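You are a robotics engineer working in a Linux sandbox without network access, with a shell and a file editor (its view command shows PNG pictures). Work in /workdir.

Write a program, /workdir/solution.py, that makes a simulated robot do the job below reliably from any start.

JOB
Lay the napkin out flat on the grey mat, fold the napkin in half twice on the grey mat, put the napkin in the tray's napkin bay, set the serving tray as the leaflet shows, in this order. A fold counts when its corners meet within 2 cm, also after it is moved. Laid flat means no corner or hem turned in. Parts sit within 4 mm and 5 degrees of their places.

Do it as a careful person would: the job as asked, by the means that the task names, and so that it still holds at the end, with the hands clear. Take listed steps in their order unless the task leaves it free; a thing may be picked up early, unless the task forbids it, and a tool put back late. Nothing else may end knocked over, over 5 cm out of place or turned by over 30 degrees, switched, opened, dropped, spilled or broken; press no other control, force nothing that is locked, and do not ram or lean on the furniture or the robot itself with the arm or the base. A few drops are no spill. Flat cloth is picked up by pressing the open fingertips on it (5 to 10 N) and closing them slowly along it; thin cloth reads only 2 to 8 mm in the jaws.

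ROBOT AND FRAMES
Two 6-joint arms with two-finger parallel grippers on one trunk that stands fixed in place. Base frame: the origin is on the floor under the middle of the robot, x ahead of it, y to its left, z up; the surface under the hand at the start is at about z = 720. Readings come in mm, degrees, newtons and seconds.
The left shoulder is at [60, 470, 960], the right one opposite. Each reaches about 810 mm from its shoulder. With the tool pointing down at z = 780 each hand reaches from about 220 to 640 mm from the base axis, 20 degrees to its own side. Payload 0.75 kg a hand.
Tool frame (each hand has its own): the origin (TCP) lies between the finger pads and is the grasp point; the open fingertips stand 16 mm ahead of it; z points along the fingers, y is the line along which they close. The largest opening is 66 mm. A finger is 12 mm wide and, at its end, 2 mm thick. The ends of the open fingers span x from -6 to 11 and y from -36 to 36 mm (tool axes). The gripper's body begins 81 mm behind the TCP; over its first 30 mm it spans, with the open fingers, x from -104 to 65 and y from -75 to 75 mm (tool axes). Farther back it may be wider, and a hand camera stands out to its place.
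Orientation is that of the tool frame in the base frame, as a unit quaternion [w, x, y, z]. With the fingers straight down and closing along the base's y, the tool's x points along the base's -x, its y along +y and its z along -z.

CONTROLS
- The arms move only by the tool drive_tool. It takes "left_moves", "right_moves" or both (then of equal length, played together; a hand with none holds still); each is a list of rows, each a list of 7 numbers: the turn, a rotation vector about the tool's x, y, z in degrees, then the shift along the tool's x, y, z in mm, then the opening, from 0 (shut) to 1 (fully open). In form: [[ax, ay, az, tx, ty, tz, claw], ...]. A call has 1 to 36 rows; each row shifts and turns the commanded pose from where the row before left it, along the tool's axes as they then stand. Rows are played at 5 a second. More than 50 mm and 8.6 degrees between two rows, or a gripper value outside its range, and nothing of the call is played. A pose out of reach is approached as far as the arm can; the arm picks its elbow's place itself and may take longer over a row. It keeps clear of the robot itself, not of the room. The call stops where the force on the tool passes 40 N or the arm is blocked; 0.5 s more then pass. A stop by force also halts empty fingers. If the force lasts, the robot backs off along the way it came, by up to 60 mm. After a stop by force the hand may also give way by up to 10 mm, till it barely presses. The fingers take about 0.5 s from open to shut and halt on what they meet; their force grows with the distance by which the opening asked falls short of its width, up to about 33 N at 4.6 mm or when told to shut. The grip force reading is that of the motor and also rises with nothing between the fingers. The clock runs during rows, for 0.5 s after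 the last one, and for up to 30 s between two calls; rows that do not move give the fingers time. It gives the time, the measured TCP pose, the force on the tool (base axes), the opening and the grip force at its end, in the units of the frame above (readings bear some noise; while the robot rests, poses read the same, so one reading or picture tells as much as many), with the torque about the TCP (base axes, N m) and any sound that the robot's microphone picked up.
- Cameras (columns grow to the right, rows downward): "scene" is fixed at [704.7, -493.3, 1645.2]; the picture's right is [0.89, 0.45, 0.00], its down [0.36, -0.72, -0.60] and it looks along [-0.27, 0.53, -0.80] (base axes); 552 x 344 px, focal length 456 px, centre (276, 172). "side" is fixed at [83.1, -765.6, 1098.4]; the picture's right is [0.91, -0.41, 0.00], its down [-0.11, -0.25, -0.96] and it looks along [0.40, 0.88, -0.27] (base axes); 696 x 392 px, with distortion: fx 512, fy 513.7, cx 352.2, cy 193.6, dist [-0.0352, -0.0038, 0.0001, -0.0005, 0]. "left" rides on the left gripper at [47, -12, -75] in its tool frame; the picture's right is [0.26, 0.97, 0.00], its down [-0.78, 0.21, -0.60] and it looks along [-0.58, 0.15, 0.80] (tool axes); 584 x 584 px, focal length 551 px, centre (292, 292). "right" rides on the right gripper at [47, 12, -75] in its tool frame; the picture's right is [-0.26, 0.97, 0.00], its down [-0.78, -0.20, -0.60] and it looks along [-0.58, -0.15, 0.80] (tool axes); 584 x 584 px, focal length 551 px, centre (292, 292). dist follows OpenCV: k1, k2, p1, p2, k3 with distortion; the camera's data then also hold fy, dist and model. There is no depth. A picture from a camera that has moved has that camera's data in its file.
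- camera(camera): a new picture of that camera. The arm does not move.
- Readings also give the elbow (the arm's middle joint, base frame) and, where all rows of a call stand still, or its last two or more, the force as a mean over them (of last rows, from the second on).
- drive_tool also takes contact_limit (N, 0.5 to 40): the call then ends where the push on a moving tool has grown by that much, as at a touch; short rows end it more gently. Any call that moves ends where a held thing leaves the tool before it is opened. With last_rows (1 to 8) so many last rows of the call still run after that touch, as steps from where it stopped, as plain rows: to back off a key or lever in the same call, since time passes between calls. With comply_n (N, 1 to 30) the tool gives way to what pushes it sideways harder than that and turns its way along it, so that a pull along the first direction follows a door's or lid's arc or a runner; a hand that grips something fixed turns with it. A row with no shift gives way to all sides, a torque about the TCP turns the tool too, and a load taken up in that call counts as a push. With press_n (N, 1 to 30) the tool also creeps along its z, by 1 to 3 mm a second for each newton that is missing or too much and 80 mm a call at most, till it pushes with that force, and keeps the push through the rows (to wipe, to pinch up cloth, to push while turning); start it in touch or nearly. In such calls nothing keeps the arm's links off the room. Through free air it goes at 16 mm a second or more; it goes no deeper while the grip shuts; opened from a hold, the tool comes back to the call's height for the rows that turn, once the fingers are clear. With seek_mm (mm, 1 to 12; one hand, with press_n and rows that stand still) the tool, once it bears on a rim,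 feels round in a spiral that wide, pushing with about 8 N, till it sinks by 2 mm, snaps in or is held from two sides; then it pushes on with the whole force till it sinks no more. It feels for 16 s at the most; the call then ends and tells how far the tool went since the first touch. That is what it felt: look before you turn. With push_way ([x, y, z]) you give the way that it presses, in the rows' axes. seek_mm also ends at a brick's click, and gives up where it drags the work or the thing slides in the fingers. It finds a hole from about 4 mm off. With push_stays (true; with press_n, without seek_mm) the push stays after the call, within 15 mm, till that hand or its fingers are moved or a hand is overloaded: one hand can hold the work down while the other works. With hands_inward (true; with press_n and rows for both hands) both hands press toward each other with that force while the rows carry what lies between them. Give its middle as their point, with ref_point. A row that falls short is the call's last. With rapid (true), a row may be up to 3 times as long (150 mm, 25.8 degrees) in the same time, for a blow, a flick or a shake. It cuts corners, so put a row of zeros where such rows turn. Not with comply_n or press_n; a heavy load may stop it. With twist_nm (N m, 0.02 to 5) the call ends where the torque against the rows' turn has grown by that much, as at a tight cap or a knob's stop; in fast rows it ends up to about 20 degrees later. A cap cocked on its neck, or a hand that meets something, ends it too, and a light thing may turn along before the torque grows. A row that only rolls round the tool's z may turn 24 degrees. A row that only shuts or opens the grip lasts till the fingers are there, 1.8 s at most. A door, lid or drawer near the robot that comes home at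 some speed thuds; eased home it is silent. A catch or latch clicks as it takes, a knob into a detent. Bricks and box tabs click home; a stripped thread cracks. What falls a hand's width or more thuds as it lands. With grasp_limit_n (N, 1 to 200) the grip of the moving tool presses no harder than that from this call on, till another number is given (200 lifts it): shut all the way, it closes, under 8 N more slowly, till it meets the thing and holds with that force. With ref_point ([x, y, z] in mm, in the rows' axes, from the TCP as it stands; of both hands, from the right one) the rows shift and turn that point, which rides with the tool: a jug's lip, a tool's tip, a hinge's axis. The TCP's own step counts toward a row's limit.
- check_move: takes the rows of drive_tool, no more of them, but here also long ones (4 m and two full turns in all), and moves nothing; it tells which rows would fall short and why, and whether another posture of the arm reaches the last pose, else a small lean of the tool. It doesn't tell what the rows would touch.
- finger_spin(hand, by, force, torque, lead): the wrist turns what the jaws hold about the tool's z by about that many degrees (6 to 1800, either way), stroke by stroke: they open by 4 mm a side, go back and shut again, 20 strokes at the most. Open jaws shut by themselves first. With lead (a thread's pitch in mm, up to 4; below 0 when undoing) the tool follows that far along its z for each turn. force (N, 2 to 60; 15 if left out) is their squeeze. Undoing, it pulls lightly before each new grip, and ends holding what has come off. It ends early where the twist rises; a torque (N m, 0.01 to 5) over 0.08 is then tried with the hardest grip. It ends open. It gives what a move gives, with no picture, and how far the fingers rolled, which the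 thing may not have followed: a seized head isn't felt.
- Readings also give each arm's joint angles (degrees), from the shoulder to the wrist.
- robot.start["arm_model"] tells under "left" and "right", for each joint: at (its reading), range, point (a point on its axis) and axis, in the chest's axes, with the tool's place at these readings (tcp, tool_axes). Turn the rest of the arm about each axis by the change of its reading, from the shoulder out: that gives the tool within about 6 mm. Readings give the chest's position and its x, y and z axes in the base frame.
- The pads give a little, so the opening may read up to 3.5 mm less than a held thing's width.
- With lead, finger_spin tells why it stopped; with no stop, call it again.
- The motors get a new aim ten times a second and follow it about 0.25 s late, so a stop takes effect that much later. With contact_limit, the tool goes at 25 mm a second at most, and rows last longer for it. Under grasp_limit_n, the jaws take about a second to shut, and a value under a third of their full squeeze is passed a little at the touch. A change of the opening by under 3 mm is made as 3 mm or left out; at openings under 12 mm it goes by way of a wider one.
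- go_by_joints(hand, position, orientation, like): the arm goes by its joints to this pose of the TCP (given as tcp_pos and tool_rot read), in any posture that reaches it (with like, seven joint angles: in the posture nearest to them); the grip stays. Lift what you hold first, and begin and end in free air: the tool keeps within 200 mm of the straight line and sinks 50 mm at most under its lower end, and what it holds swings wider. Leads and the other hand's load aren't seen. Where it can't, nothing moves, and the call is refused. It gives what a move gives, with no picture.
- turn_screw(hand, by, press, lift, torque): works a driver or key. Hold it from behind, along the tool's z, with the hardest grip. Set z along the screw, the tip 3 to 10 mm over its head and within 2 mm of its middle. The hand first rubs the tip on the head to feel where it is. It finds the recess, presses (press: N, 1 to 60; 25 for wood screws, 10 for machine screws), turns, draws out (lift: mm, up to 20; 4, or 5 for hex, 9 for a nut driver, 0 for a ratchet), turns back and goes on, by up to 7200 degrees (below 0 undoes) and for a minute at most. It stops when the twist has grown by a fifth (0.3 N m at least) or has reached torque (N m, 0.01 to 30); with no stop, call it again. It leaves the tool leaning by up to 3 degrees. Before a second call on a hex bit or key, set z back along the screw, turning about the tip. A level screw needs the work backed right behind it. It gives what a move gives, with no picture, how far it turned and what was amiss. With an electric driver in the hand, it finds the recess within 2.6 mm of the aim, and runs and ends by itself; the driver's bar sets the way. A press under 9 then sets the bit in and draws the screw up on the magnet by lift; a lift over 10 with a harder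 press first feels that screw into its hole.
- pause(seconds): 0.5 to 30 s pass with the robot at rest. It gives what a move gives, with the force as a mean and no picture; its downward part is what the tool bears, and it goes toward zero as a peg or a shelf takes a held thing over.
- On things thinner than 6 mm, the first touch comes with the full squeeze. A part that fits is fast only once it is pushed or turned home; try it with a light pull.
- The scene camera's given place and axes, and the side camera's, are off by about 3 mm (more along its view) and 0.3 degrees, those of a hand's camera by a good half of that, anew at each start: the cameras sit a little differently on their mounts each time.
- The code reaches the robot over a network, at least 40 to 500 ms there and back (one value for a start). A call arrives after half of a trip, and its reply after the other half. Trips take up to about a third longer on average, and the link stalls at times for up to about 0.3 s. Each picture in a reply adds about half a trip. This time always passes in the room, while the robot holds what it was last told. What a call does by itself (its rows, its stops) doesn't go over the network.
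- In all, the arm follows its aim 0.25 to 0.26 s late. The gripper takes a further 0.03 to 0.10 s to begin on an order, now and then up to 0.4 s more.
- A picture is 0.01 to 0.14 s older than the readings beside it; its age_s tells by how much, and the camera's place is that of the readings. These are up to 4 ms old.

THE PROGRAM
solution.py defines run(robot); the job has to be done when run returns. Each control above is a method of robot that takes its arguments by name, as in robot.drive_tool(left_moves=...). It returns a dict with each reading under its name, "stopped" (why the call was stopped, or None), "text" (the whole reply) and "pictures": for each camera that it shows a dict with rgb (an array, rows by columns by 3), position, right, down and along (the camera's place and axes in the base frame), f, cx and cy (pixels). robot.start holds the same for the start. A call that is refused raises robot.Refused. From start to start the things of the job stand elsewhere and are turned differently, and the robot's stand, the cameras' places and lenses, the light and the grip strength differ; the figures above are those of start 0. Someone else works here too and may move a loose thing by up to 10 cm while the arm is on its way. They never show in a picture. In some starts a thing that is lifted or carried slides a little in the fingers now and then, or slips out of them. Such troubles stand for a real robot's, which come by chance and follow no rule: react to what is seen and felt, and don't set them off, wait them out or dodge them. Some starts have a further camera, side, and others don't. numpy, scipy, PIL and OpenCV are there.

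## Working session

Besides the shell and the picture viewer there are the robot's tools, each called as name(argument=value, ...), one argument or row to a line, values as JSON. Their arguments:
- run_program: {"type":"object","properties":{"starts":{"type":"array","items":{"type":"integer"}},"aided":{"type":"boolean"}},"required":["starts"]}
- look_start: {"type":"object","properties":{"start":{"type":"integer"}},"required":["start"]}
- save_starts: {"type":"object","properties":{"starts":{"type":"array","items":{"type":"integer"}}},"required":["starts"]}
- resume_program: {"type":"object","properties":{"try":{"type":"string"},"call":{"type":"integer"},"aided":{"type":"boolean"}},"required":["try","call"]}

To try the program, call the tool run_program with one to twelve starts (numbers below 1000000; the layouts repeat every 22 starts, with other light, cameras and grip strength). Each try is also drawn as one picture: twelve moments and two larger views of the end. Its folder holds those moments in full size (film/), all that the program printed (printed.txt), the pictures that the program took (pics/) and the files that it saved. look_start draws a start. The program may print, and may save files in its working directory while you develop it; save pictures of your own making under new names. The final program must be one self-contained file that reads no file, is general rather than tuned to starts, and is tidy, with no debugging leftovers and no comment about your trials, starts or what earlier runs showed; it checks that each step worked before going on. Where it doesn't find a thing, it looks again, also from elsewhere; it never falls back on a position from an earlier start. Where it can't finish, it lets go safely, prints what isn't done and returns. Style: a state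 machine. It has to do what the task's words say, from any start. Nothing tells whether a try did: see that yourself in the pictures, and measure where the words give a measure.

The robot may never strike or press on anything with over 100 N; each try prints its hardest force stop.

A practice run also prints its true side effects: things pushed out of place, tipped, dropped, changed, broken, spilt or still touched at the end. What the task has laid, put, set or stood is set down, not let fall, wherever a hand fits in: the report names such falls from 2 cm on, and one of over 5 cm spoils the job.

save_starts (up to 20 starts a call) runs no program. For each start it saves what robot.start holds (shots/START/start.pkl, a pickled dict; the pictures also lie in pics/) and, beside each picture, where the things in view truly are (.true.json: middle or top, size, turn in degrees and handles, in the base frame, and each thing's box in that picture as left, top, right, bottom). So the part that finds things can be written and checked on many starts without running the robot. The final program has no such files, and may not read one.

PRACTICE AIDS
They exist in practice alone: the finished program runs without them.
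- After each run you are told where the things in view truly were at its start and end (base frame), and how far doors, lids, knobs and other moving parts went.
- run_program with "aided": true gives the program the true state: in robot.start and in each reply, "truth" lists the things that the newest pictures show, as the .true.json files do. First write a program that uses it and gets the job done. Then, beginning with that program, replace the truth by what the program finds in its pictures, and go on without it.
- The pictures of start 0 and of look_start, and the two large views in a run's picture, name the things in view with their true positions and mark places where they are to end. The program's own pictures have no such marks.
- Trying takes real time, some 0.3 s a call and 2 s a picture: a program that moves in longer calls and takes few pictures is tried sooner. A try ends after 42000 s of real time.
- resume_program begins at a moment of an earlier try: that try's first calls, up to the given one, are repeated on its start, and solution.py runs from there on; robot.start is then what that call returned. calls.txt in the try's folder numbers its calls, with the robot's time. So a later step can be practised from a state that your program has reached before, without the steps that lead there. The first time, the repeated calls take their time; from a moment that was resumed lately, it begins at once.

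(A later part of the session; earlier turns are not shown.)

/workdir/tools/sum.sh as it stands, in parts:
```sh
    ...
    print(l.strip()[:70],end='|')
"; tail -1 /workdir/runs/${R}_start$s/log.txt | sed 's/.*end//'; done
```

```bash
cd /workdir; cat src/g_parts.py; cat src/h_job.py; cat src/z_dev.py; cat dev/main.py; cat dev/x.py; cat mk.sh
```

```text
# --------------------------------------------------------- setting the tray

WELLS_X, WELL_DEPTH = 125.0, 14.0
ABOVE_ALL = TABLE + 175


class Part:
    """A vessel that goes into the well at that y of the tray, or a cap that goes onto a vessel."""

    def __init__(self, name, colour, shape, height, grip, plug, seat):
        self.name, self.colour, self.shape, self.height, self.seat = name, colour, shape, height, seat
        self.grip, self.width = grip        # the height at which it is held, and its width there
        self.plug, self.depth = plug        # radius and length of what goes into the seat
        self.foot, self.seated = None, False

    @property
    def is_cap(self):
        return isinstance(self.seat, Part)

    def is_in(self, arm):
        return arm.opening == 0 and abs(arm.width + 1.5 - self.width) < 4

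    def held_at(self, foot, R):
        """The TCP that holds it, standing at foot, close to the fingertips."""
        return foot + self.grip * UP - R[:, 2] * (TIP - 6)


def all_parts():
    """The parts in the leaflet's order: the vessels, then what closes them."""
    pots = [Part(name + " pot", colour, POT, 46, (33, 44), (22, WELL_DEPTH), y)
            for name, colour, y in (("salt", "blue", 32.2), ("oregano", "green", -32.2), ("pepper", "black", -96.6))]
    cruet = Part("oil cruet", "yellow", CRUET, 95, (50, 44), (22, WELL_DEPTH), 96.6)
    lids = [Part(pot.colour + " lid", pot.colour, LID, 25, (23, 14), (16, 7.5), pot) for pot in pots]
    return [*pots, cruet, *lids, Part("yellow stopper", "yellow", STOPPER, 26, (22.5, 22.6), (6, 11.5), cruet)]


def hand_points(opening):
    """Points on the outside of the hand, in tool axes."""
    fingers = [(x * (8 + 0.15 * back), y * (opening / 2 + thick), TIP - back) for back in (0, 15, 35, 55, 75)
               for x in (-1, 1) for y in (-1, 1) for thick in (0, min(2 + 0.4 * back, 75 - opening / 2))]
    body = [(x, y * half, z) for x, half in ((-104, 28), (-75, 28), (-45, 75), (-5, 75), (35, 75), (65, 42))
            for y in np.linspace(-1, 1, 7) for z in (-81, -111)]
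    return np.array(fingers + body)


class TraySteps:
    """The states that set the tray. Each returns the next one."""

    def room(self, points, part, beyond=None):
        """How far points keep from the table, the tray, the other parts and the leaflet, which may stand just beyond x."""
        points = points.reshape(-1, 3)
        heights = points[:, 2] - TABLE
        gaps = [heights, np.maximum(-self.tray.margin(points), heights - 20), np.maximum(-self.bay.margin(points), heights - 28)]
        if beyond is not None:
            gaps.append(max(beyond + 44, 600) + 0.25 * heights - points[:, 0])
        for other in self.parts:
            if other is not part and other.foot is not None:
                radii = np.where(points[:, 2] > other.foot[2] + 76, 12, other.shape.radius)
                gaps.append(np.maximum(norm((points - other.foot)[:, :2]) - radii, points[:, 2] - other.foot[2] - other.height))
        return np.min(gaps)

    def park(self, arm):
        stop = arm.aim((300, 440 * arm.side, 1060), 20, opening=JAW)
        if norm(arm.place - stop[0]) > 40:
            self.travel(arm, stop)

    def travel(self, arm, stop):
        """Take the empty hand over everything to a stop."""
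        p, R, _ = stop
        above = [(at(arm.place, ABOVE_ALL), None, None)] if arm.place[2] < ABOVE_ALL - 15 else []
        if p[2] < ABOVE_ALL - 15:
            above.append((at(p, ABOVE_ALL), arm.nearest_attitude(at(p, ABOVE_ALL), *arm.stance(p, R)), stop[2]))
        self.body.go(arm, *above, stop, speed=230)

    def inspect(self, arm, shape, foot, span=12.0):
        """Look closely at a thing of that shape near foot; returns where it stands and how well it shows."""
        top, out = foot + shape.height * UP, heading(arm.azimuth(foot))
        for distance, slant in ((distance, slant) for distance in (175, 240, 320) for slant in range(33, 66, 4)):
            stop = arm.sighting(top + distance * (turn(np.cross(out, UP) * slant) @ UP), top, bearing(out))
            if stop and self.room(stop[0] + hand_points(JAW) @ stop[1].T, None, foot[0]) > 12:
                self.park(self.body.other(arm))
                self.travel(arm, stop)
                _D.tag = 'inspect!'  #D
                found = shape.fit(self.body.view(arm), foot, span)
                log('   inspect', arm.name, slant, foot, '->', found[0] - foot, round(found[1], 2))  #D
                return found
        raise Trouble(f"the {arm.name} camera cannot look at {np.round(foot)}")

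    def see_tray(self):
        """Find the tray anew; the parts that sit in it have gone along with it."""
        views, before = [], self.tray
        for arm in self.body.arms:
            self.park(self.body.other(arm))
            for x in (-60, 60):
                self.travel(arm, arm.overlooking(before.place(x, 0), 520))
                _D.tag = 'tray!'  #D
                views.append(self.body.view(arm))
        self.tray = find_tray(views)
        log('   tray', self.tray.middle - before.middle, self.tray.yaw - before.yaw)  #D
        for part in self.parts:
            if part.seated:
                part.foot = self.tray.place(*before.own(part.foot), part.foot[2])

    def find_parts(self):
        """Look over the table beside the tray for the parts that are not in it yet."""
        self.see_tray()
        right, views, edge = self.right, [], self.tray.middle[1] - 135
        spots = [(320, -60), (540, -40), (560, -160), (420, -220), (320, -160), (430, 20), (480, -300), (400, 300), (280, 80)]
        for count, (x, y) in enumerate(spots, 1):
            self.travel(right, right.overlooking(np.array([x, edge + y, TABLE]), 450))
            _D.tag = 'parts!'  #D
            views.append(self.body.view(right))
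            if count in (5, 7, 9):
                missing = self.place_parts(views)
                if not missing:
                    return "choose_way"
        raise Trouble(f"the {missing[0].name} is not seen standing on the table")

    def place_parts(self, views):
        """Give each loose part its place by the views; returns those that they do not show."""
        loose, taken = [part for part in self.parts if not part.seated], []

        def allowed(points):
            return np.all([self.tray.margin(points) < -8] + [norm((points - foot)[..., :2]) > 31 for foot in taken], 0)

        for part in sorted(loose, key=lambda part: (CRUET, LID, POT, STOPPER).index(part.shape)):
            found = [(*part.shape.agree(views, foot), score) for score, foot in find_standing(views, part.colour, part.shape, allowed)
                     if score > 0.3]
            foot, share, _ = max(found, key=lambda option: option[1] + option[2], default=(None, 0, 0))
            log('   found', part.name, [f'{f[1]:.2f}/{f[2]:.2f}' for f in found], off(part, foot))  #D
            part.foot = foot if share > 0.6 else None
            taken += [foot] if share > 0.6 else []
        return [part for part in loose if part.foot is None]

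    def home(self, part):
        """Where its foot is when it sits in its place."""
        if part.is_cap:
            return part.seat.foot + (part.seat.height - part.depth) * UP
        return self.tray.place(WELLS_X, part.seat, TRAY_TOP - part.depth)

    def stances(self, arm, part, foot):
        """For each lean at which the hand can be at the part standing at foot: the cost and roll of its best way."""
        found, hand = {}, hand_points(min(part.width + 18, JAW) if foot[2] < TABLE + 4 else part.width + 9)
        for lean in range(-35, 56, 5) if norm((foot - arm.shoulder)[:2]) < 775 else ():
            for roll in sorted(range(-160, 161, 20), key=abs):
                if lean in found and found[lean][0] < 0.15 * abs(roll):
                    break
                R = facing(arm.azimuth(foot) + roll, lean)
                p = part.held_at(foot, R)
                if arm.reaches(p, R, 1.3) and arm.reaches(p - R[:, 2] * 55, R) and arm.reaches(p - 8 * UP, R, 0.3):
                    room = self.room(np.array([p + hand @ R.T - R[:, 2] * back for back in (0, 28, 55)]), part, foot[0])
                    cost = 0.15 * abs(roll) + 2 * max(0, 12 - room)
                    if room > 1 and (lean not in found or cost < found[lean][0]):
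                        found[lean] = cost, roll
        return found

    def carrying(self, arm, part, goal, lean, rolls):
        """Feet and tool axes that carry the part upright, and as low as is safe, to above a goal; or None."""
        shares = np.linspace(0, 1, 3 + int(max(abs(rolls[1] - rolls[0]) / 20, norm(goal - part.foot) / 40)))
        hand, base = hand_points(part.width), Shape.circle(part.shape.radius, 0)[::4]
        for rise in (36, 46, 64, 86, 112, 135):
            feet = np.array([part.foot + (goal - part.foot) * share for share in shares])
            feet[:, 2] = np.maximum(TABLE + rise, np.interp(shares, (0, 0.5, 1), (part.foot[2] + 28, TABLE, goal[2] + part.depth + 20)))
            way = [(foot, facing(arm.azimuth(foot) + rolls[0] + (rolls[1] - rolls[0]) * share, lean)) for foot, share in zip(feet, shares)]
            if all(arm.reaches(part.held_at(foot, R), R) and self.room(foot + base, part) > 13
                   and self.room(part.held_at(foot, R) + hand @ R.T, part) > 13 for foot, R in way):
                return way
        return None

    def best_move(self, part, goal):
        """The arm and the way for it to carry the part to a goal, or None."""
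        options = []
        for arm in self.body.arms:
            first = self.stances(arm, part, part.foot)
            last = self.stances(arm, part, goal) if first else {}
            options += [(first[lean][0] + last[lean][0] + 0.4 * abs(lean - 15), arm, lean, (first[lean][1], last[lean][1]))
                        for lean in first if lean in last]
        for cost, arm, lean, rolls in sorted(options, key=lambda option: option[0]):
            way = self.carrying(arm, part, goal, lean, rolls)
            if way:
                log('   move', part.name, arm.name, 'lean', lean, 'rolls', rolls, 'cost', round(cost), 'rise', round(way[1][0][2] - TABLE), 'to', goal)  #D
                return arm, way
        return None

    def choose_way(self):
        """Plan the next part's move: into its place, or first to a free spot from where a hand can take it there."""
        part = self.part = next((part for part in self.parts if not part.seated), None)
        if not part:
            return "check_tray"
        foot, home = part.foot, self.home(part)
        self.goal, self.move = home, self.best_move(part, home)
        if self.move:
            return "aim_at_seat"
        setter = min(self.body.arms, key=lambda arm: norm(home - arm.shoulder))
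        spots = np.array([[x, self.tray.middle[1] + y, TABLE] for x in range(270, 520, 30) for y in range(-330, 331, 15)])
        spots = [spot for spot in spots if self.room(spot + UP * 15 + Shape.circle(44, 0), part) > 14]
        spots.sort(key=lambda spot: max(norm(spot - setter.shoulder), 560) + max(norm(spot - self.right.shoulder), 600) + 0.15 * norm(spot - foot))
        for spot in spots[:40:2]:
            part.foot = spot
            onward = self.best_move(part, home)
            part.foot = foot
            self.goal, self.move = spot, onward and self.best_move(part, spot)
            if self.move:
                return "take_part"
        raise Trouble(f"no hand can bring the {part.name} to its place")

    def aim_at_seat(self):
        """Measure the well or the vessel that the part goes into, with the hand that will set it."""
        part, arm = self.part, self.move[0]
        shape, foot = (part.seat.shape, part.seat.foot) if part.is_cap else (WELL, self.goal)
        found, share = self.inspect(arm, shape, foot)
        if share < 0.7 or abs(found[2] - foot[2]) > 7:
            raise Trouble(f"the place for the {part.name} is not where it was")
        self.goal = self.goal + found - foot
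        return "take_part"

    def take_part(self):
        body, part, (arm, way) = self.body, self.part, self.move
        R, opening = way[0][1], min(part.width + 18, JAW)
        self.park(body.other(arm))
        self.travel(arm, (part.held_at(part.foot, R) - R[:, 2] * 55, R, JAW))
        _D.tag = 'part!'  #D
        foot, share = part.shape.fit(body.view(arm), part.foot, 16)
        log('   part', foot - part.foot, round(share, 2), off(part, foot))  #D
        if share < 0.65 or abs(foot[2] - part.foot[2]) > 8:
            raise Trouble(f"the {part.name} is not where it was")
        part.foot, p = foot, part.held_at(foot, R)
        body.go(arm, (p - R[:, 2] * 30, R, opening), (p - R[:, 2] * 5 + 2 * UP, R, opening), speed=90)
        body.settle(arm, p, R, within=1.2)
        body.grip(arm, part.width + 6)
        body.grip(arm, 0, 2)
        p, R = arm.pose
        self.in_hand, self.upright = (foot - p) @ R * [1, 0, 1], UP @ R
        log('   grasp w', arm.width, 'in hand', (part.foot - p) @ R, 'want', (part.foot - part.held_at(part.foot, R)) @ R)  #D
        _D.tag = 'held!'; body.view(arm)  #D
        if not part.is_in(arm):
            raise Trouble(f"the fingers did not get the {part.name}")
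        return "carry_part"

    def carry_part(self):
        body, part, (arm, way) = self.body, self.part, self.move
        feet = [at(part.foot, way[0][0][2])] + [foot for foot, _ in way[1:-1]] + [at(self.goal, way[-1][0][2])]
        axes = [turn_between(R @ self.upright, UP) @ R for _, R in way]
        body.go(arm, *[(foot - R @ self.in_hand, R, None) for foot, R in zip(feet, axes)], speed=130)
        if not part.is_in(arm):
            raise Trouble(f"the {part.name} slipped from the hand")
        _D.tag = 'carried!'; v = body.view(arm); e = arm.place + arm.pose[1] @ self.in_hand; f = part.shape.fit(v, e, 6)  #D
        log('   carried fit', f[0] - e, round(f[1], 2), 'true', off(part, e), _D.truth.get(part.name, {}).get('tilt'))  #D
        return "set_part"

    def entering(self, R, tilt, aside):
        """Poses that dip the lowest edge of the tilted part into its seat, slide it to the wall and right it there."""
        part, poses = self.part, []
        low = np.sign(tilt or 1) * unit(np.cross(R[:, 1], UP))
        dip, slide = part.plug * np.sin(np.radians(abs(tilt))), abs(tilt) * part.plug / 55
        keys = np.array([(tilt, -slide, 0), (tilt, -slide, 1.5 * dip), (tilt, 0.9 * slide, 2 * dip),
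                         (0, 0.2 * slide, min(2.6 * dip, part.depth)), (0, 0, part.depth)])
        for angle, shift, sunk in np.concatenate([np.linspace(a, b, 5)[1:] for a, b in zip(keys, keys[1:])][-4 if tilt else -1:]):
            tilted = turn(R[:, 1] * angle)
            edge = self.goal + aside + (part.depth - sunk) * UP + low * (part.plug + shift)
            poses.append((edge - tilted @ (low * part.plug + R @ self.in_hand), tilted @ R))
        return poses

    def set_part(self):
        """Lower the part into its seat, or onto the table, and let go once it is borne there."""
        body, part, (arm, way) = self.body, self.part, self.move
        R = turn_between(way[-1][1] @ self.upright, UP) @ way[-1][1]
        final = self.tray.margin(self.goal) > 0
        if final:
            tilt = -O('tilt', 10) if part.plug > 10 else 0
            for aside in ((0, 0), (0, 0), (2.5, 0), (-2.5, 0), (0, 2.5), (0, -2.5), (2.5, 2.5), (-2.5, -2.5), (2.5, -2.5), (-2.5, 2.5)):
                poses = self.entering(R, tilt, np.array([*aside, 0]))
                if body.lower(arm, poses, (5, 9, 14, 21, 29) if part.is_cap else (5, 9)) < 0.5 * part.depth + 1:
                    break
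                body.go(arm, (arm.place + 22 * UP, arm.pose[1], None), speed=80)
            else:
                raise Trouble(f"the {part.name} does not go into its place")
        else:
            body.lower(arm, [(self.goal + rise * UP - R @ self.in_hand, R) for rise in (3, 0)], (3, 5, 7))
        part.foot = arm.place + arm.pose[1] @ self.in_hand
        body.grip(arm, part.width + 9, 2)
        body.go(arm, (arm.place - arm.pose[1][:, 2] * 55, arm.pose[1], None), speed=100)
        return "check_part" if final else "choose_way"

    def check_part(self):
        part = self.part
        part.foot, share = self.inspect(self.move[0], part.shape, part.foot)
        miss = part.foot - self.goal
        log('   check', part.name, miss, round(share, 2), seat_error(part))  #D
        if share < 0.65:
            raise Trouble(f"the {part.name} does not stand upright in its place")
        part.seated = norm(miss[:2]) < 4 and miss[2] < 3.5
        return "choose_way"

    def check_tray(self):
        return None


# ------------------------------------------------------------------ the job

# For each pair of survey pictures and each hand: place, lean and yaw.
SURVEY = [(((300, 330, 1080), -10, -30), ((230, -280, 1050), -5, 10)),
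          (((250, 170, 1060), 0, 10), ((330, -330, 1020), -15, 60)),
          (((430, 330, 980), -15, -95), ((260, -170, 940), 5, -20)),
          (((330, 110, 940), 15, -40), ((470, -330, 960), 0, 110)),
          (((300, 420, 1150), -15, -5), ((300, -40, 1030), 5, 20)),
          (((480, 380, 1200), -25, 100), ((380, -60, 930), 25, 70)),
          (((400, 30, 960), 20, 0), ((300, -400, 1000), 0, 30)),
          (((480, 120, 1000), 10, -130), ((380, -330, 900), 15, 40))]

# Where the job goes on after a trouble in each state.
FALLBACK = dict(survey="survey", lift_napkin="lift_napkin", pass_tip="take_hem", take_hem="take_hem",
                lay_double="take_hem", take_neighbour="lift_napkin", lay_flat="take_hem", spread="lift_napkin",
                hand_over_hem="spread", pinch_hem="spread", fold_first="spread", settle_strip="lift_napkin", turn_strip="lift_napkin",
                fold_second="lift_napkin", check_square="lift_napkin", stow="check_square",
                find_parts="find_parts", choose_way="find_parts", aim_at_seat="find_parts", take_part="find_parts",
                carry_part="find_parts", set_part="find_parts", check_part="find_parts", check_tray="find_parts")


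class Job(NapkinSteps, TraySteps):
    """The state machine."""

    def __init__(self, body):
        self.body, self.left, self.right = body, body.left, body.right
        self.tray = self.mat = self.napkin_place = None
        self.napkin_yaw = 0.0
        self.troubles, self.fallback = 0, "survey"
        self.missed, self.wanted = np.zeros(3), None
        self.parts = all_parts()

    @property
    def bay(self):
        return Frame(self.tray.place(-40, 0), self.tray.yaw, (232, 250))

    def survey(self):
        """Look at the table from many sides, calibrate the arms by it and find the tray and the mat."""
        body, views = self.body, []
        for left, right in SURVEY:
            body.go_both([self.left.aim(*left, JAW)], [self.right.aim(*right, JAW)], speed=240)
            views += [body.view(arm) for arm in body.arms]
        miss, rays = calibrate(body.arms, views)
        if miss > 0.6 or min(rays) < 100:
            raise Trouble("the hands' pictures do not fit together")
        self.tray, self.mat = find_tray(views), find_mat(views)
        self.napkin_place = Lying(views, TABLE + 25).frame.middle
        return "lift_napkin"

    def free_hands(self, keeper=None):
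        """Set down what the hands hold, but for the keeper, and raise them."""
        body = self.body
        for arm in body.arms:
            if arm is keeper:
                continue
            if arm.holds and not keeper:
                out = at(arm.place - arm.shoulder, 0)
                spot = arm.shoulder + unit(out) * min(norm(out), 730)
                if arm.place[2] > TABLE + 250:
                    spot = arm.within_reach(420, 700 if arm is self.right else 400)
                body.go(arm, (at(spot, min(arm.place[2], TABLE + 110)), None, None), speed=130)
            body.grip(arm, JAW, 2)
            body.go(arm, arm.aim(at(arm.place + [0, 60 * arm.side, 0], max(arm.place[2], TABLE + 200)), 40))

    def recover(self):
        """Make ready for the state that follows a trouble."""
        holder = next((arm for arm in self.body.arms if arm.holds), None)
        if self.fallback == "find_parts":
            for arm in self.body.arms:
                if arm.opening == 0:
                    self.body.grip(arm, min(arm.width + 14, JAW), 2)
            return self.fallback
        if self.fallback == "take_hem" and holder:
            self.free_hands(holder)
            self.body.go(holder, holder.aim(at(holder.place, max(holder.place[2], TABLE + 300)), 70))
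            return self.fallback
        self.free_hands()
        return "lift_napkin" if self.fallback == "take_hem" else self.fallback

    def run(self, state="survey"):
        while state and self.troubles <= O('troubles', 2):
            _D.state = state; _D.tag = ''; save_state(self, state); log(f'== {state} t={_D.now} real={time.time() - _D.t0:.0f}')  #D
            if state == O('until', None) and _D.calls > _D.begun: return  #D
            try:
                state = getattr(self, state)()
            except Trouble as trouble:
                print(f"{state}: {trouble}")
                log('!!', state, trouble)  #D
                self.troubles += 1
                self.fallback, state = FALLBACK.get(state, self.fallback), "recover"


# ==== development only ====
import pickle, time, os, io, json, traceback
np.set_printoptions(suppress=True, precision=1, linewidth=220)
class _D: n = 0; truth = {}; t0 = time.time(); now = 0; last = None; tag = ''; calls = 0; variant = 0; opt = {}; state = ''
class _Spy:
    def __init__(s, robot):
        s._r = robot; s.start = robot.start; s.Refused = robot.Refused; _D.last = robot.start; _D.t0 = time.time()
        for t in robot.start.get('truth') or []: _D.truth[t['name']] = t
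    def __getattr__(s, name):
        f = getattr(s._r, name)
        def call(**kw):
            if time.time() - _D.t0 > O('real', 2400): raise SystemError('out of real time')
            _D.calls += 1; r = f(**kw)
            for t in r.get('truth') or []: _D.truth[t['name']] = t
            if 'time' in r: _D.now = r['time']; _D.last = r
            open('text.txt','a').write(f'--- {_D.calls} {name} {[(k,len(v) if isinstance(v,list) else v) for k,v in kw.items()]}\n'+r.get('text','')+'\n')
            for k in r:
                if 'out of reach' in k: log('   SHORT', k[:10], r[k])
            if r.get('stopped'): log('   STOP', name, r['stopped'][:110])
            if name == 'camera':
                p = dict(r['pictures'][kw['camera']])
                p.update(cam=kw['camera'], tag=_D.tag, state=_D.state, truth=r.get('truth'), calls=_D.calls, cal={a.name: (a.offsets, a.mount) for a in _D.body.arms},
                         read={k: v for k, v in _D.last.items() if k not in ('pictures', 'text', 'truth', 'arm_model')})
                pickle.dump(p, open(f'p{_D.n:03d}.pkl', 'wb')); _D.n += 1
            return r
        return call
def log(*a):
    with open('log.txt', 'a') as f: print(f'[{_D.calls}]', *a, file=f)
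def dev_body(robot):
    if 'arm_model' not in robot.start: robot.start['arm_model'] = pickle.load(open('/workdir/shots/0/start.pkl', 'rb'))['arm_model']
    _D.body = Body(_Spy(robot)); return _D.body
def show(arm, tag=''):
    p = arm.place; lean, yaw, side = arm.stance(*arm.pose); yaw += arm.azimuth(p)
    log(tag, arm.name, p, f'lean {lean:.1f} side {side:.1f} yaw {yaw:.1f} w {arm.width}', 'F', arm.force)
def pic(b, cam, tag=''):
    _D.tag = tag; v = b.view(cam); _D.tag = ''; return v
def corners(): return np.array(_D.truth['napkin']['own_corners'], float)
def gaps():
    c = corners(); return [int(norm(c[i] - c[j])) for i, j in ((0, 1), (1, 2), (2, 3), (3, 0), (0, 2), (1, 3))]
def nap(tag='', look=True):
    if not _D.truth: return
    if look and O('side', 0): pic(_D.body, 'side', tag + '_s')
    if look: pic(_D.body, 'scene', tag)
    t = _D.truth.get('napkin')
    if t: log(tag, 'NAP', corners().astype(int).tolist(), 'open', t['lies_open'], 'top', t['top_z'], 'gaps', gaps())
def rel(tag, way):
    if not _D.truth: return
    c = corners(); c = (c - c.mean(0)) @ np.array([np.cross(way, UP), way, UP]).T
    log('   rel', tag, '(crease,way,up)', np.round(c).astype(int).tolist())
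def off(part, foot):
    t = _D.truth.get(part.name)
    return '' if t is None or foot is None else foot - np.array(t['centre']) + part.height / 2 * UP
def seat_error(part):
    t, tray = _D.truth.get(part.name), _D.truth.get('serving tray')
    if t is None: return ''
    if part.is_cap: base = np.array(_D.truth[part.seat.name]['centre']) + part.seat.height / 2 * UP
    else: base = Frame(tray['centre'], tray['yaw'] + 90, (1, 1)).place(WELLS_X, part.seat, TRAY_TOP)
    return 'TRUE', np.array(t['centre']) - part.height / 2 * UP - base, 'tilt', t['tilt'], tray['centre'][:2]
def start_no(): return int(os.getcwd().split('start')[-1].split('_')[0])
class _P(pickle.Pickler):
    def persistent_id(s, o):
        if isinstance(o, Arm): return ('arm', o.name)
        if isinstance(o, Body): return ('body',)
        if globals().get(type(o).__name__) is type(o) and type(o).__module__ == Arm.__module__: return ('obj', type(o).__name__, o.__dict__)
class _U(pickle.Unpickler):
    def persistent_load(s, k):
        if k[0] == 'arm': return getattr(_D.body, k[1])
        if k[0] == 'body': return _D.body
        o = object.__new__(globals()[k[1]]); o.__dict__.update(k[2]); return o
def save_state(job, name):
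    arms = [(a.offsets, a.mount, a.command, a.opening, a.lag) for a in _D.body.arms]
    _P(open(f's{_D.calls:04d}_{name}.pkl', 'wb')).dump((name, _D.calls, arms, {k: v for k, v in job.__dict__.items()}, _D.truth))
def fix_shapes(job):
    new = all_parts()
    for a, b in zip(new, job.parts): a.foot, a.seated = b.foot, b.seated
    if getattr(job, 'part', None): job.part = next(p for p in new if p.name == job.part.name)
    job.parts = new
def load_state(job, path):
    name, _D.calls, arms, d, truth = _U(open(path, 'rb')).load(); job.__dict__.update(d); fix_shapes(job); _D.truth = {**truth, **_D.truth}
    for a, v in zip(_D.body.arms, arms): a.offsets, a.mount, a.command, a.opening, a.lag = v
    return name
def order():
    """options of this run; resumed runs take theirs in turn from the queue"""
    plan = json.load(open('/workdir/plan.json')); opt = dict(plan.get('all', {}))
    if _D.first['time'] > 1:
        for n, o in enumerate(plan['queue']):
            if o['start'] != start_no(): continue
            try: os.mkdir(f'/workdir/var/{n}'); opt.update(o); break
            except FileExistsError: pass
        else: raise SystemError('no order')
    return opt
def O(key, default): return _D.opt.get(key, default)
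def order():
    """options of this run; resumed runs take theirs in turn from the queue"""
    plan = json.load(open('/workdir/plan.json')); opt = dict(plan.get('all', {}))
    if _D.first['time'] > 1:
        for n, o in enumerate(plan['queue']):
            if o['start'] != start_no(): continue
            try: os.mkdir(f'/workdir/var/{n}'); opt.update(o); break
            except FileExistsError: pass
        else: raise SystemError('no order')
    return opt
def O(key, default): return _D.opt.get(key, default)
def run(robot):
    _D.first = dict(robot.start); _D.opt = order(); job = Job(dev_body(robot)); state = 'survey'
    if 'state' in _D.opt: state = load_state(job, _D.opt['state']); state = O('begin', state); job.troubles = 0
    _D.begun = _D.calls; log('options', _D.opt)
    try: job.run(state)
    except Exception: log(traceback.format_exc()); print(traceback.format_exc()[-600:])
    log(f'== end t={_D.now} real={time.time() - _D.t0:.0f}')
def toss(self):
    """dev: put the heap on the mat, then set the tray"""
    b, left = self.body, self.left
    spot = at(self.mat.place(-40, 60), TABLE + 330)
    b.go(left, left.aim(spot, 20), left.aim(at(spot + [0, 60, 0], TABLE + 100), 0)); b.grip(left, JAW, 2)
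    b.go(left, left.aim(at(left.place, TABLE + 300), 10))
    return 'find_parts'
Job.take_hem = toss
cd /workdir; F=""; for n in "$@"; do F="$F dev/$n.py"; done; cat src/[a-y]_*.py src/z_dev.py $F > solution.py; python3 -m py_compile solution.py
```

```bash
cd /workdir; for s in 9 10 0 12; do echo "#### $s"; grep -v -E "found|==" runs/168_start$s/log.txt | sed 's/  */ /g' | cut -c1-220 | head -40; done
```

```text
#### 9
[0] options {'troubles': 3, 'real': 2400}
[27] seen NAP [[361, 125, 727], [395, -45, 727], [446, 17, 797], [541, 124, 727]] open 0.21 top 803.0 gaps [173, 106, 159, 180, 154, 223]
[27] views 1 share 0.23 size [245.3 216.4] yaw -1.5 at [471.6 18.5]
[33] pinch [390. 104. 724.6] tips [-7. -4.1 -0.2] w 1.9 F [-2. -1. 11.6]
[47] tray [0. 0. 0.] 0.0
[57] move salt pot left lean 40 rolls (-40, 0) cost 21 rise 46 to [606.7 67.3 726. ]
[57] move salt pot right lean 10 rolls (0, -40) cost 8 rise 64 to [ 270. -146. 720.]
[59] part [ 0.2 -0.4 -3.3] 0.98 [ 3.2 -0.4 -3.3]
[64] grasp w 42.9 in hand [ 8.3 1.5 42.5] want [ 5.8 0.2 42.5]
[67] carried fit [-0.2 -0. 0.7] 0.88 true [ 2.9 -1.5 -2.8] 0
[70] over [0.3 0. 4. ] 2
[71] down [-1.6 -0.9 -1. ] [ 0.8 -0.1 2.7]
[72] down [-2.1 -0.6 -1.5] [1.4 1.7 1. ]
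[73] down [-2.6 -1.2 -2.2] [-0.7 -1. 5.5]
[74] borne [-2.6 -1.2 -2.2] [0.3 2.6 7.3]
[76] move salt pot left lean 45 rolls (-40, 0) cost 24 rise 46 to [606.7 67.3 726. ]
[79] inspect left 45 [606.7 67.3 726. ] -> [ 1.4 -0.1 -5. ] 1.0
[81] part [-0.5 2. 4.3] 0.97 [1.7 0.7 2.1]
[85] grasp w 43.3 in hand [24. -0.1 32.2] want [23.3 0.1 33.3]
[88] carried fit [ 0.9 0.1 -0.6] 0.81 true [-0.7 1.1 -2.9] 1
[94] over [-0.6 0.8 1.5] 5
[95] down [ 4.9 -4.9 15.1] [-12.2 7.8 10.6]
[95] borne [ 4.9 -4.9 15.1] [-12.2 7.8 10.6]
[101] over [0. 0.9 2.7] 3
[102] down [ 2.8 -2.4 18.4] [-10.1 7.7 2.5]
[103] down [ 0.4 -1.3 15.7] [ 7.6 -6.4 -5.3]
[104] borne [-1.1 -0.5 13.8] [-1.7 0.9 -0.8]
[110] over [-0.1 0.3 2.1] 4
[111] down [ 2.7 2.8 15.7] [-8.1 7.6 3. ]
[112] down [ 2.4 3.1 15.3] [ 6.1 -5.6 -2.3]
[113] borne [ 2.2 3. 15.1] [ 6.4 -4.8 1.8]
[118] over [-0.5 -0.2 4. ] 3
[119] down [ 2.3 -0.3 14.4] [-10. 7.5 3.4]
[120] down [ 2. -0. 14.3] [ 2.8 -2.6 0.4]
[121] borne [ 1.3 0.6 13.7] [ 0.7 -0.8 3.8]
[125] over [ 0.3 -0.4 3.8] 2
[126] down [-0.6 -1.8 14.6] [-7.4 7. 2.2]
[127] down [-2. -0.6 13. ] [-0.3 0.5 -1.3]
[128] borne [-2. -0.8 12.9] [-0.4 0.3 3.6]
[131] over [-0.7 0.4 3.7] 1
#### 10
[0] options {'troubles': 3, 'real': 2400}
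[29] seen NAP [[318, 310, 727], [327, 138, 727], [386, 191, 797], [496, 282, 727]] open 0.21 top 803.0 gaps [172, 105, 159, 180, 153, 222]
[29] views 2 share 0.23 size [241.8 210.8] yaw -11.2 at [407.3 193.1]
[35] pinch [344. 288. 725.5] tips [0.4 2.2 0.2] w 1.4 F [-4.2 1.9 13.2]
[49] tray [0. 0. 0.] 0.5
[59] move salt pot left lean 15 rolls (-60, -20) cost 14 rise 46 to [552.1 217.6 726. ]
[62] inspect left 33 [552.1 217.6 726. ] -> [ 0.6 -0.5 -3.1] 1.0
[64] part [ 0.5 -0.7 -1.9] 0.99 [ 1.5 0.8 -1.9]
[68] grasp w 42.6 in hand [10.8 -1.3 41.5] want [ 8.7 0.1 41.8]
[71] carried fit [ 1.6 -0.8 0. ] 0.91 true [-1. 0.9 -0.9] 1
[73] over [-0.4 -0.4 2.4] 1
[74] down [ 2.9 0.3 15.9] [-9.4 4.2 4.4]
[75] down [ 1.4 1.4 15.2] [ 2.5 -2.4 -0.7]
[76] borne [ 1. 1.4 15.3] [ 3.3 -1.8 1.5]
[80] over [ 0.1 -0.2 2.5] 2
[81] down [ 3.6 0.5 15.9] [-10.2 5. 5.9]
[82] down [ 1.4 1.6 15.5] [ 3.3 -0.9 -0.2]
[83] borne [ 0.5 2. 15.3] [-4.2 1.3 -0.9]
[86] over [-0.7 -0.8 1.9] 1
[87] down [ 4.1 0.7 16.3] [-10.5 5.1 5.8]
[88] down [ 1.7 1.6 16. ] [-0.7 0. -1.4]
[89] borne [ 0.5 1.5 16.1] [-3.3 2.1 1.6]
[92] over [-0.2 -1. 3.4] 1
[93] down [ 2.1 -1. 14.6] [-9.9 6. 4.9]
[94] down [-0.9 -0.2 14.5] [ 0.1 0.3 -2. ]
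[95] borne [-1. -0.2 14.5] [-0.4 1. 1.7]
[98] over [-0.5 -0.1 1.9] 1
[99] down [ 2.4 -1.1 16.1] [-10.8 5.9 7.2]
[99] borne [ 2.4 -1.1 16.1] [-10.8 5.9 7.2]
[104] over [-0.8 0.5 2.9] 3
[105] down [ 5.2 -0.9 15.9] [-10.3 4. 5.3]
[106] down [ 3.6 -0.1 16.2] [ 1.2 -0.2 -1.3]
[107] borne [ 2.4 0.6 15.6] [ 0.6 -0.9 -0.3]
[111] over [-0.5 -0.1 3.3] 2
[112] down [ 5.2 1. 15.7] [-6.9 3.9 4.1]
[113] down [ 3.7 1.4 15.6] [ 3.4 -1.6 -0.5]
[114] borne [ 2.6 1.7 15.7] [ 2.4 -0.7 1. ]
[117] over [-0.3 0.2 2.9] 1
[118] down [ 1.8 -3.1 15.2] [-9.4 5.3 5.6]
[119] down [ 0.1 -2.5 15.4] [ 1.8 -0.9 0.4]
#### 0
[0] options {'troubles': 3, 'real': 2400}
[29] seen NAP [[267, 235, 727], [263, 62, 727], [325, 111, 797], [442, 194, 727]] open 0.21 top 803.0 gaps [173, 105, 159, 179, 153, 222]
[29] views 2 share 0.22 size [230. 211.9] yaw -15.8 at [337.6 109.8]
[35] pinch [288. 206. 728.8] tips [0.4 1.2 0.4] w 1.5 F [-0.8 0.6 8.9]
[49] tray [-2. 0. 0.] 1.5
[59] move salt pot left lean 10 rolls (20, 0) cost 6 rise 46 to [491. 120.4 726. ]
[62] inspect left 33 [491. 120.4 726. ] -> [-0. -0.1 0.7] 1.0
[64] part [-1.1 0.6 2. ] 1.0 [-4.1 -2.4 2. ]
[70] grasp w 42.2 in hand [ 3.4 -0.9 40.3] want [ 5.4 -0.1 42.6]
[73] carried fit [ 0.8 -0.9 0. ] 0.9 true [-2.8 -2.6 2.5] 2
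[75] over [-0.5 -0.4 2.9] 1
[76] down [ 2.2 -0.6 15.6] [-8.8 6.6 3.2]
[77] down [ 0.3 1.7 15.1] [ 3.2 -2.2 -2.1]
[78] borne [-0.7 2.2 14.4] [ 2.8 -2.5 0.6]
[81] over [0.3 0.2 2.1] 1
[82] down [ 1.6 -1.8 15.5] [-7.6 6. 4.9]
[83] down [-1.1 -0.1 15.6] [-2.5 1.9 -1. ]
[84] borne [-1.6 1.3 15.3] [-0.8 2.2 0.2]
[87] over [ 0.3 -0.4 3.3] 1
[88] down [ 1.9 -1.2 15.9] [-6.5 4.3 2.6]
[89] down [ 0.4 0.3 16.3] [0.1 0.1 0.5]
[90] borne [-0. 0.7 16.3] [ 1. -0.6 1.6]
[93] over [-0.6 0.2 2.8] 1
[94] down [ 2.9 -1.8 15.7] [-7.4 6.3 5.8]
[95] down [ 1.4 -1.1 16. ] [ 5.1 -2.8 -0.8]
[96] borne [-0.6 0.9 15.2] [ 3.2 -1.9 -0.6]
[99] over [0.4 0.9 2.7] 1
[100] down [ 1.6 -2.4 15.8] [-8.5 6.1 5.1]
[101] down [ 0.4 -1.4 16. ] [ 2.5 -3.3 0.2]
[102] borne [-1.1 0.3 15.9] [ 1.4 -1.3 -0.9]
[105] over [0. 0.1 2.7] 1
[106] down [ 1.8 -1.8 16. ] [-7.5 6.7 3.5]
[107] down [ 0.4 -1.1 16.3] [ 0.2 0.3 -1.1]
[108] borne [ 0.1 -0.9 16.4] [ 5.4 -3.7 1.8]
[111] over [-0.3 0.4 2.3] 1
[112] down [ 3.2 -0.9 15.7] [-7.3 6.2 4.1]
[113] down [ 0.9 0.8 16.1] [-0.8 0.5 -0.4]
[114] borne [ 0.8 0.9 16. ] [ 4.1 -3.7 2.7]
[117] over [-1. 0.5 1.7] 1
[118] down [ 1.7 -2.8 15.8] [-7.1 5.6 3.8]
#### 12
[0] options {'troubles': 3, 'real': 2400}
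[29] seen NAP [[391, 53, 727], [407, -119, 727], [463, -64, 797], [570, 32, 727]] open 0.21 top 803.0 gaps [172, 105, 159, 180, 154, 222]
[29] views 2 share 0.24 size [245.4 219.1] yaw -7.1 at [493. -61.2]
[35] pinch [422. 32. 728.3] tips [-1.2 -2.9 -2.2] w 1.7 F [-3.7 4.3 5. ]
[49] tray [0. 0. 0.] 0.0
[59] move salt pot right lean 50 rolls (20, 0) cost 28 rise 46 to [635.5 -25.9 726. ]
[61] inspect right 57 [635.5 -25.9 726. ] -> [-2.4 2. 0. ] 1.0
[63] part [-2. -2.5 0.7] 0.89 [6.5 3.5 0.7]
[67] grasp w 42.0 in hand [24.7 0.7 30.2] want [25.2 -0. 31.3]
[70] carried fit [ 1.4 1.1 -1.8] 0.83 true [4.3 6. 1.7] 3
[72] over [ 0.5 -0.8 5.1] 1
[73] down [-0.8 0.1 2.5] [-11.8 -9.1 9.6]
[74] down [-0.2 0.4 2.4] [-11.8 -9.3 13.2]
[75] borne [0.2 0.6 2.6] [-12.7 -9.8 16.7]
[80] inspect right 53 [633.2 -22.3 728.6] -> [-4.7 -2.2 -0.9] 0.9
[80] check salt pot [-4.7 -0.6 1.7] 0.9 ('TRUE', array([ -1.7, 1. , -14. ]), 'tilt', 0, [499.0, -50.0])
[80] move salt pot right lean 50 rolls (0, 0) cost 23 rise 36 to [635.5 -25.9 726. ]
[82] inspect right 57 [635.5 -25.9 726. ] -> [ 1.4 8.5 -3.1] 0.61
[82] !! aim_at_seat the place for the salt pot is not where it was
[92] tray [-2. 0. 0.] 0.0
[110] !! find_parts the salt pot is not seen standing on the table
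[120] tray [0. 0. 0.] 0.0
[138] !! find_parts the salt pot is not seen standing on the table
[148] tray [0. 2. 0.] 0.5
[166] !! find_parts the salt pot is not seen standing on the table
```

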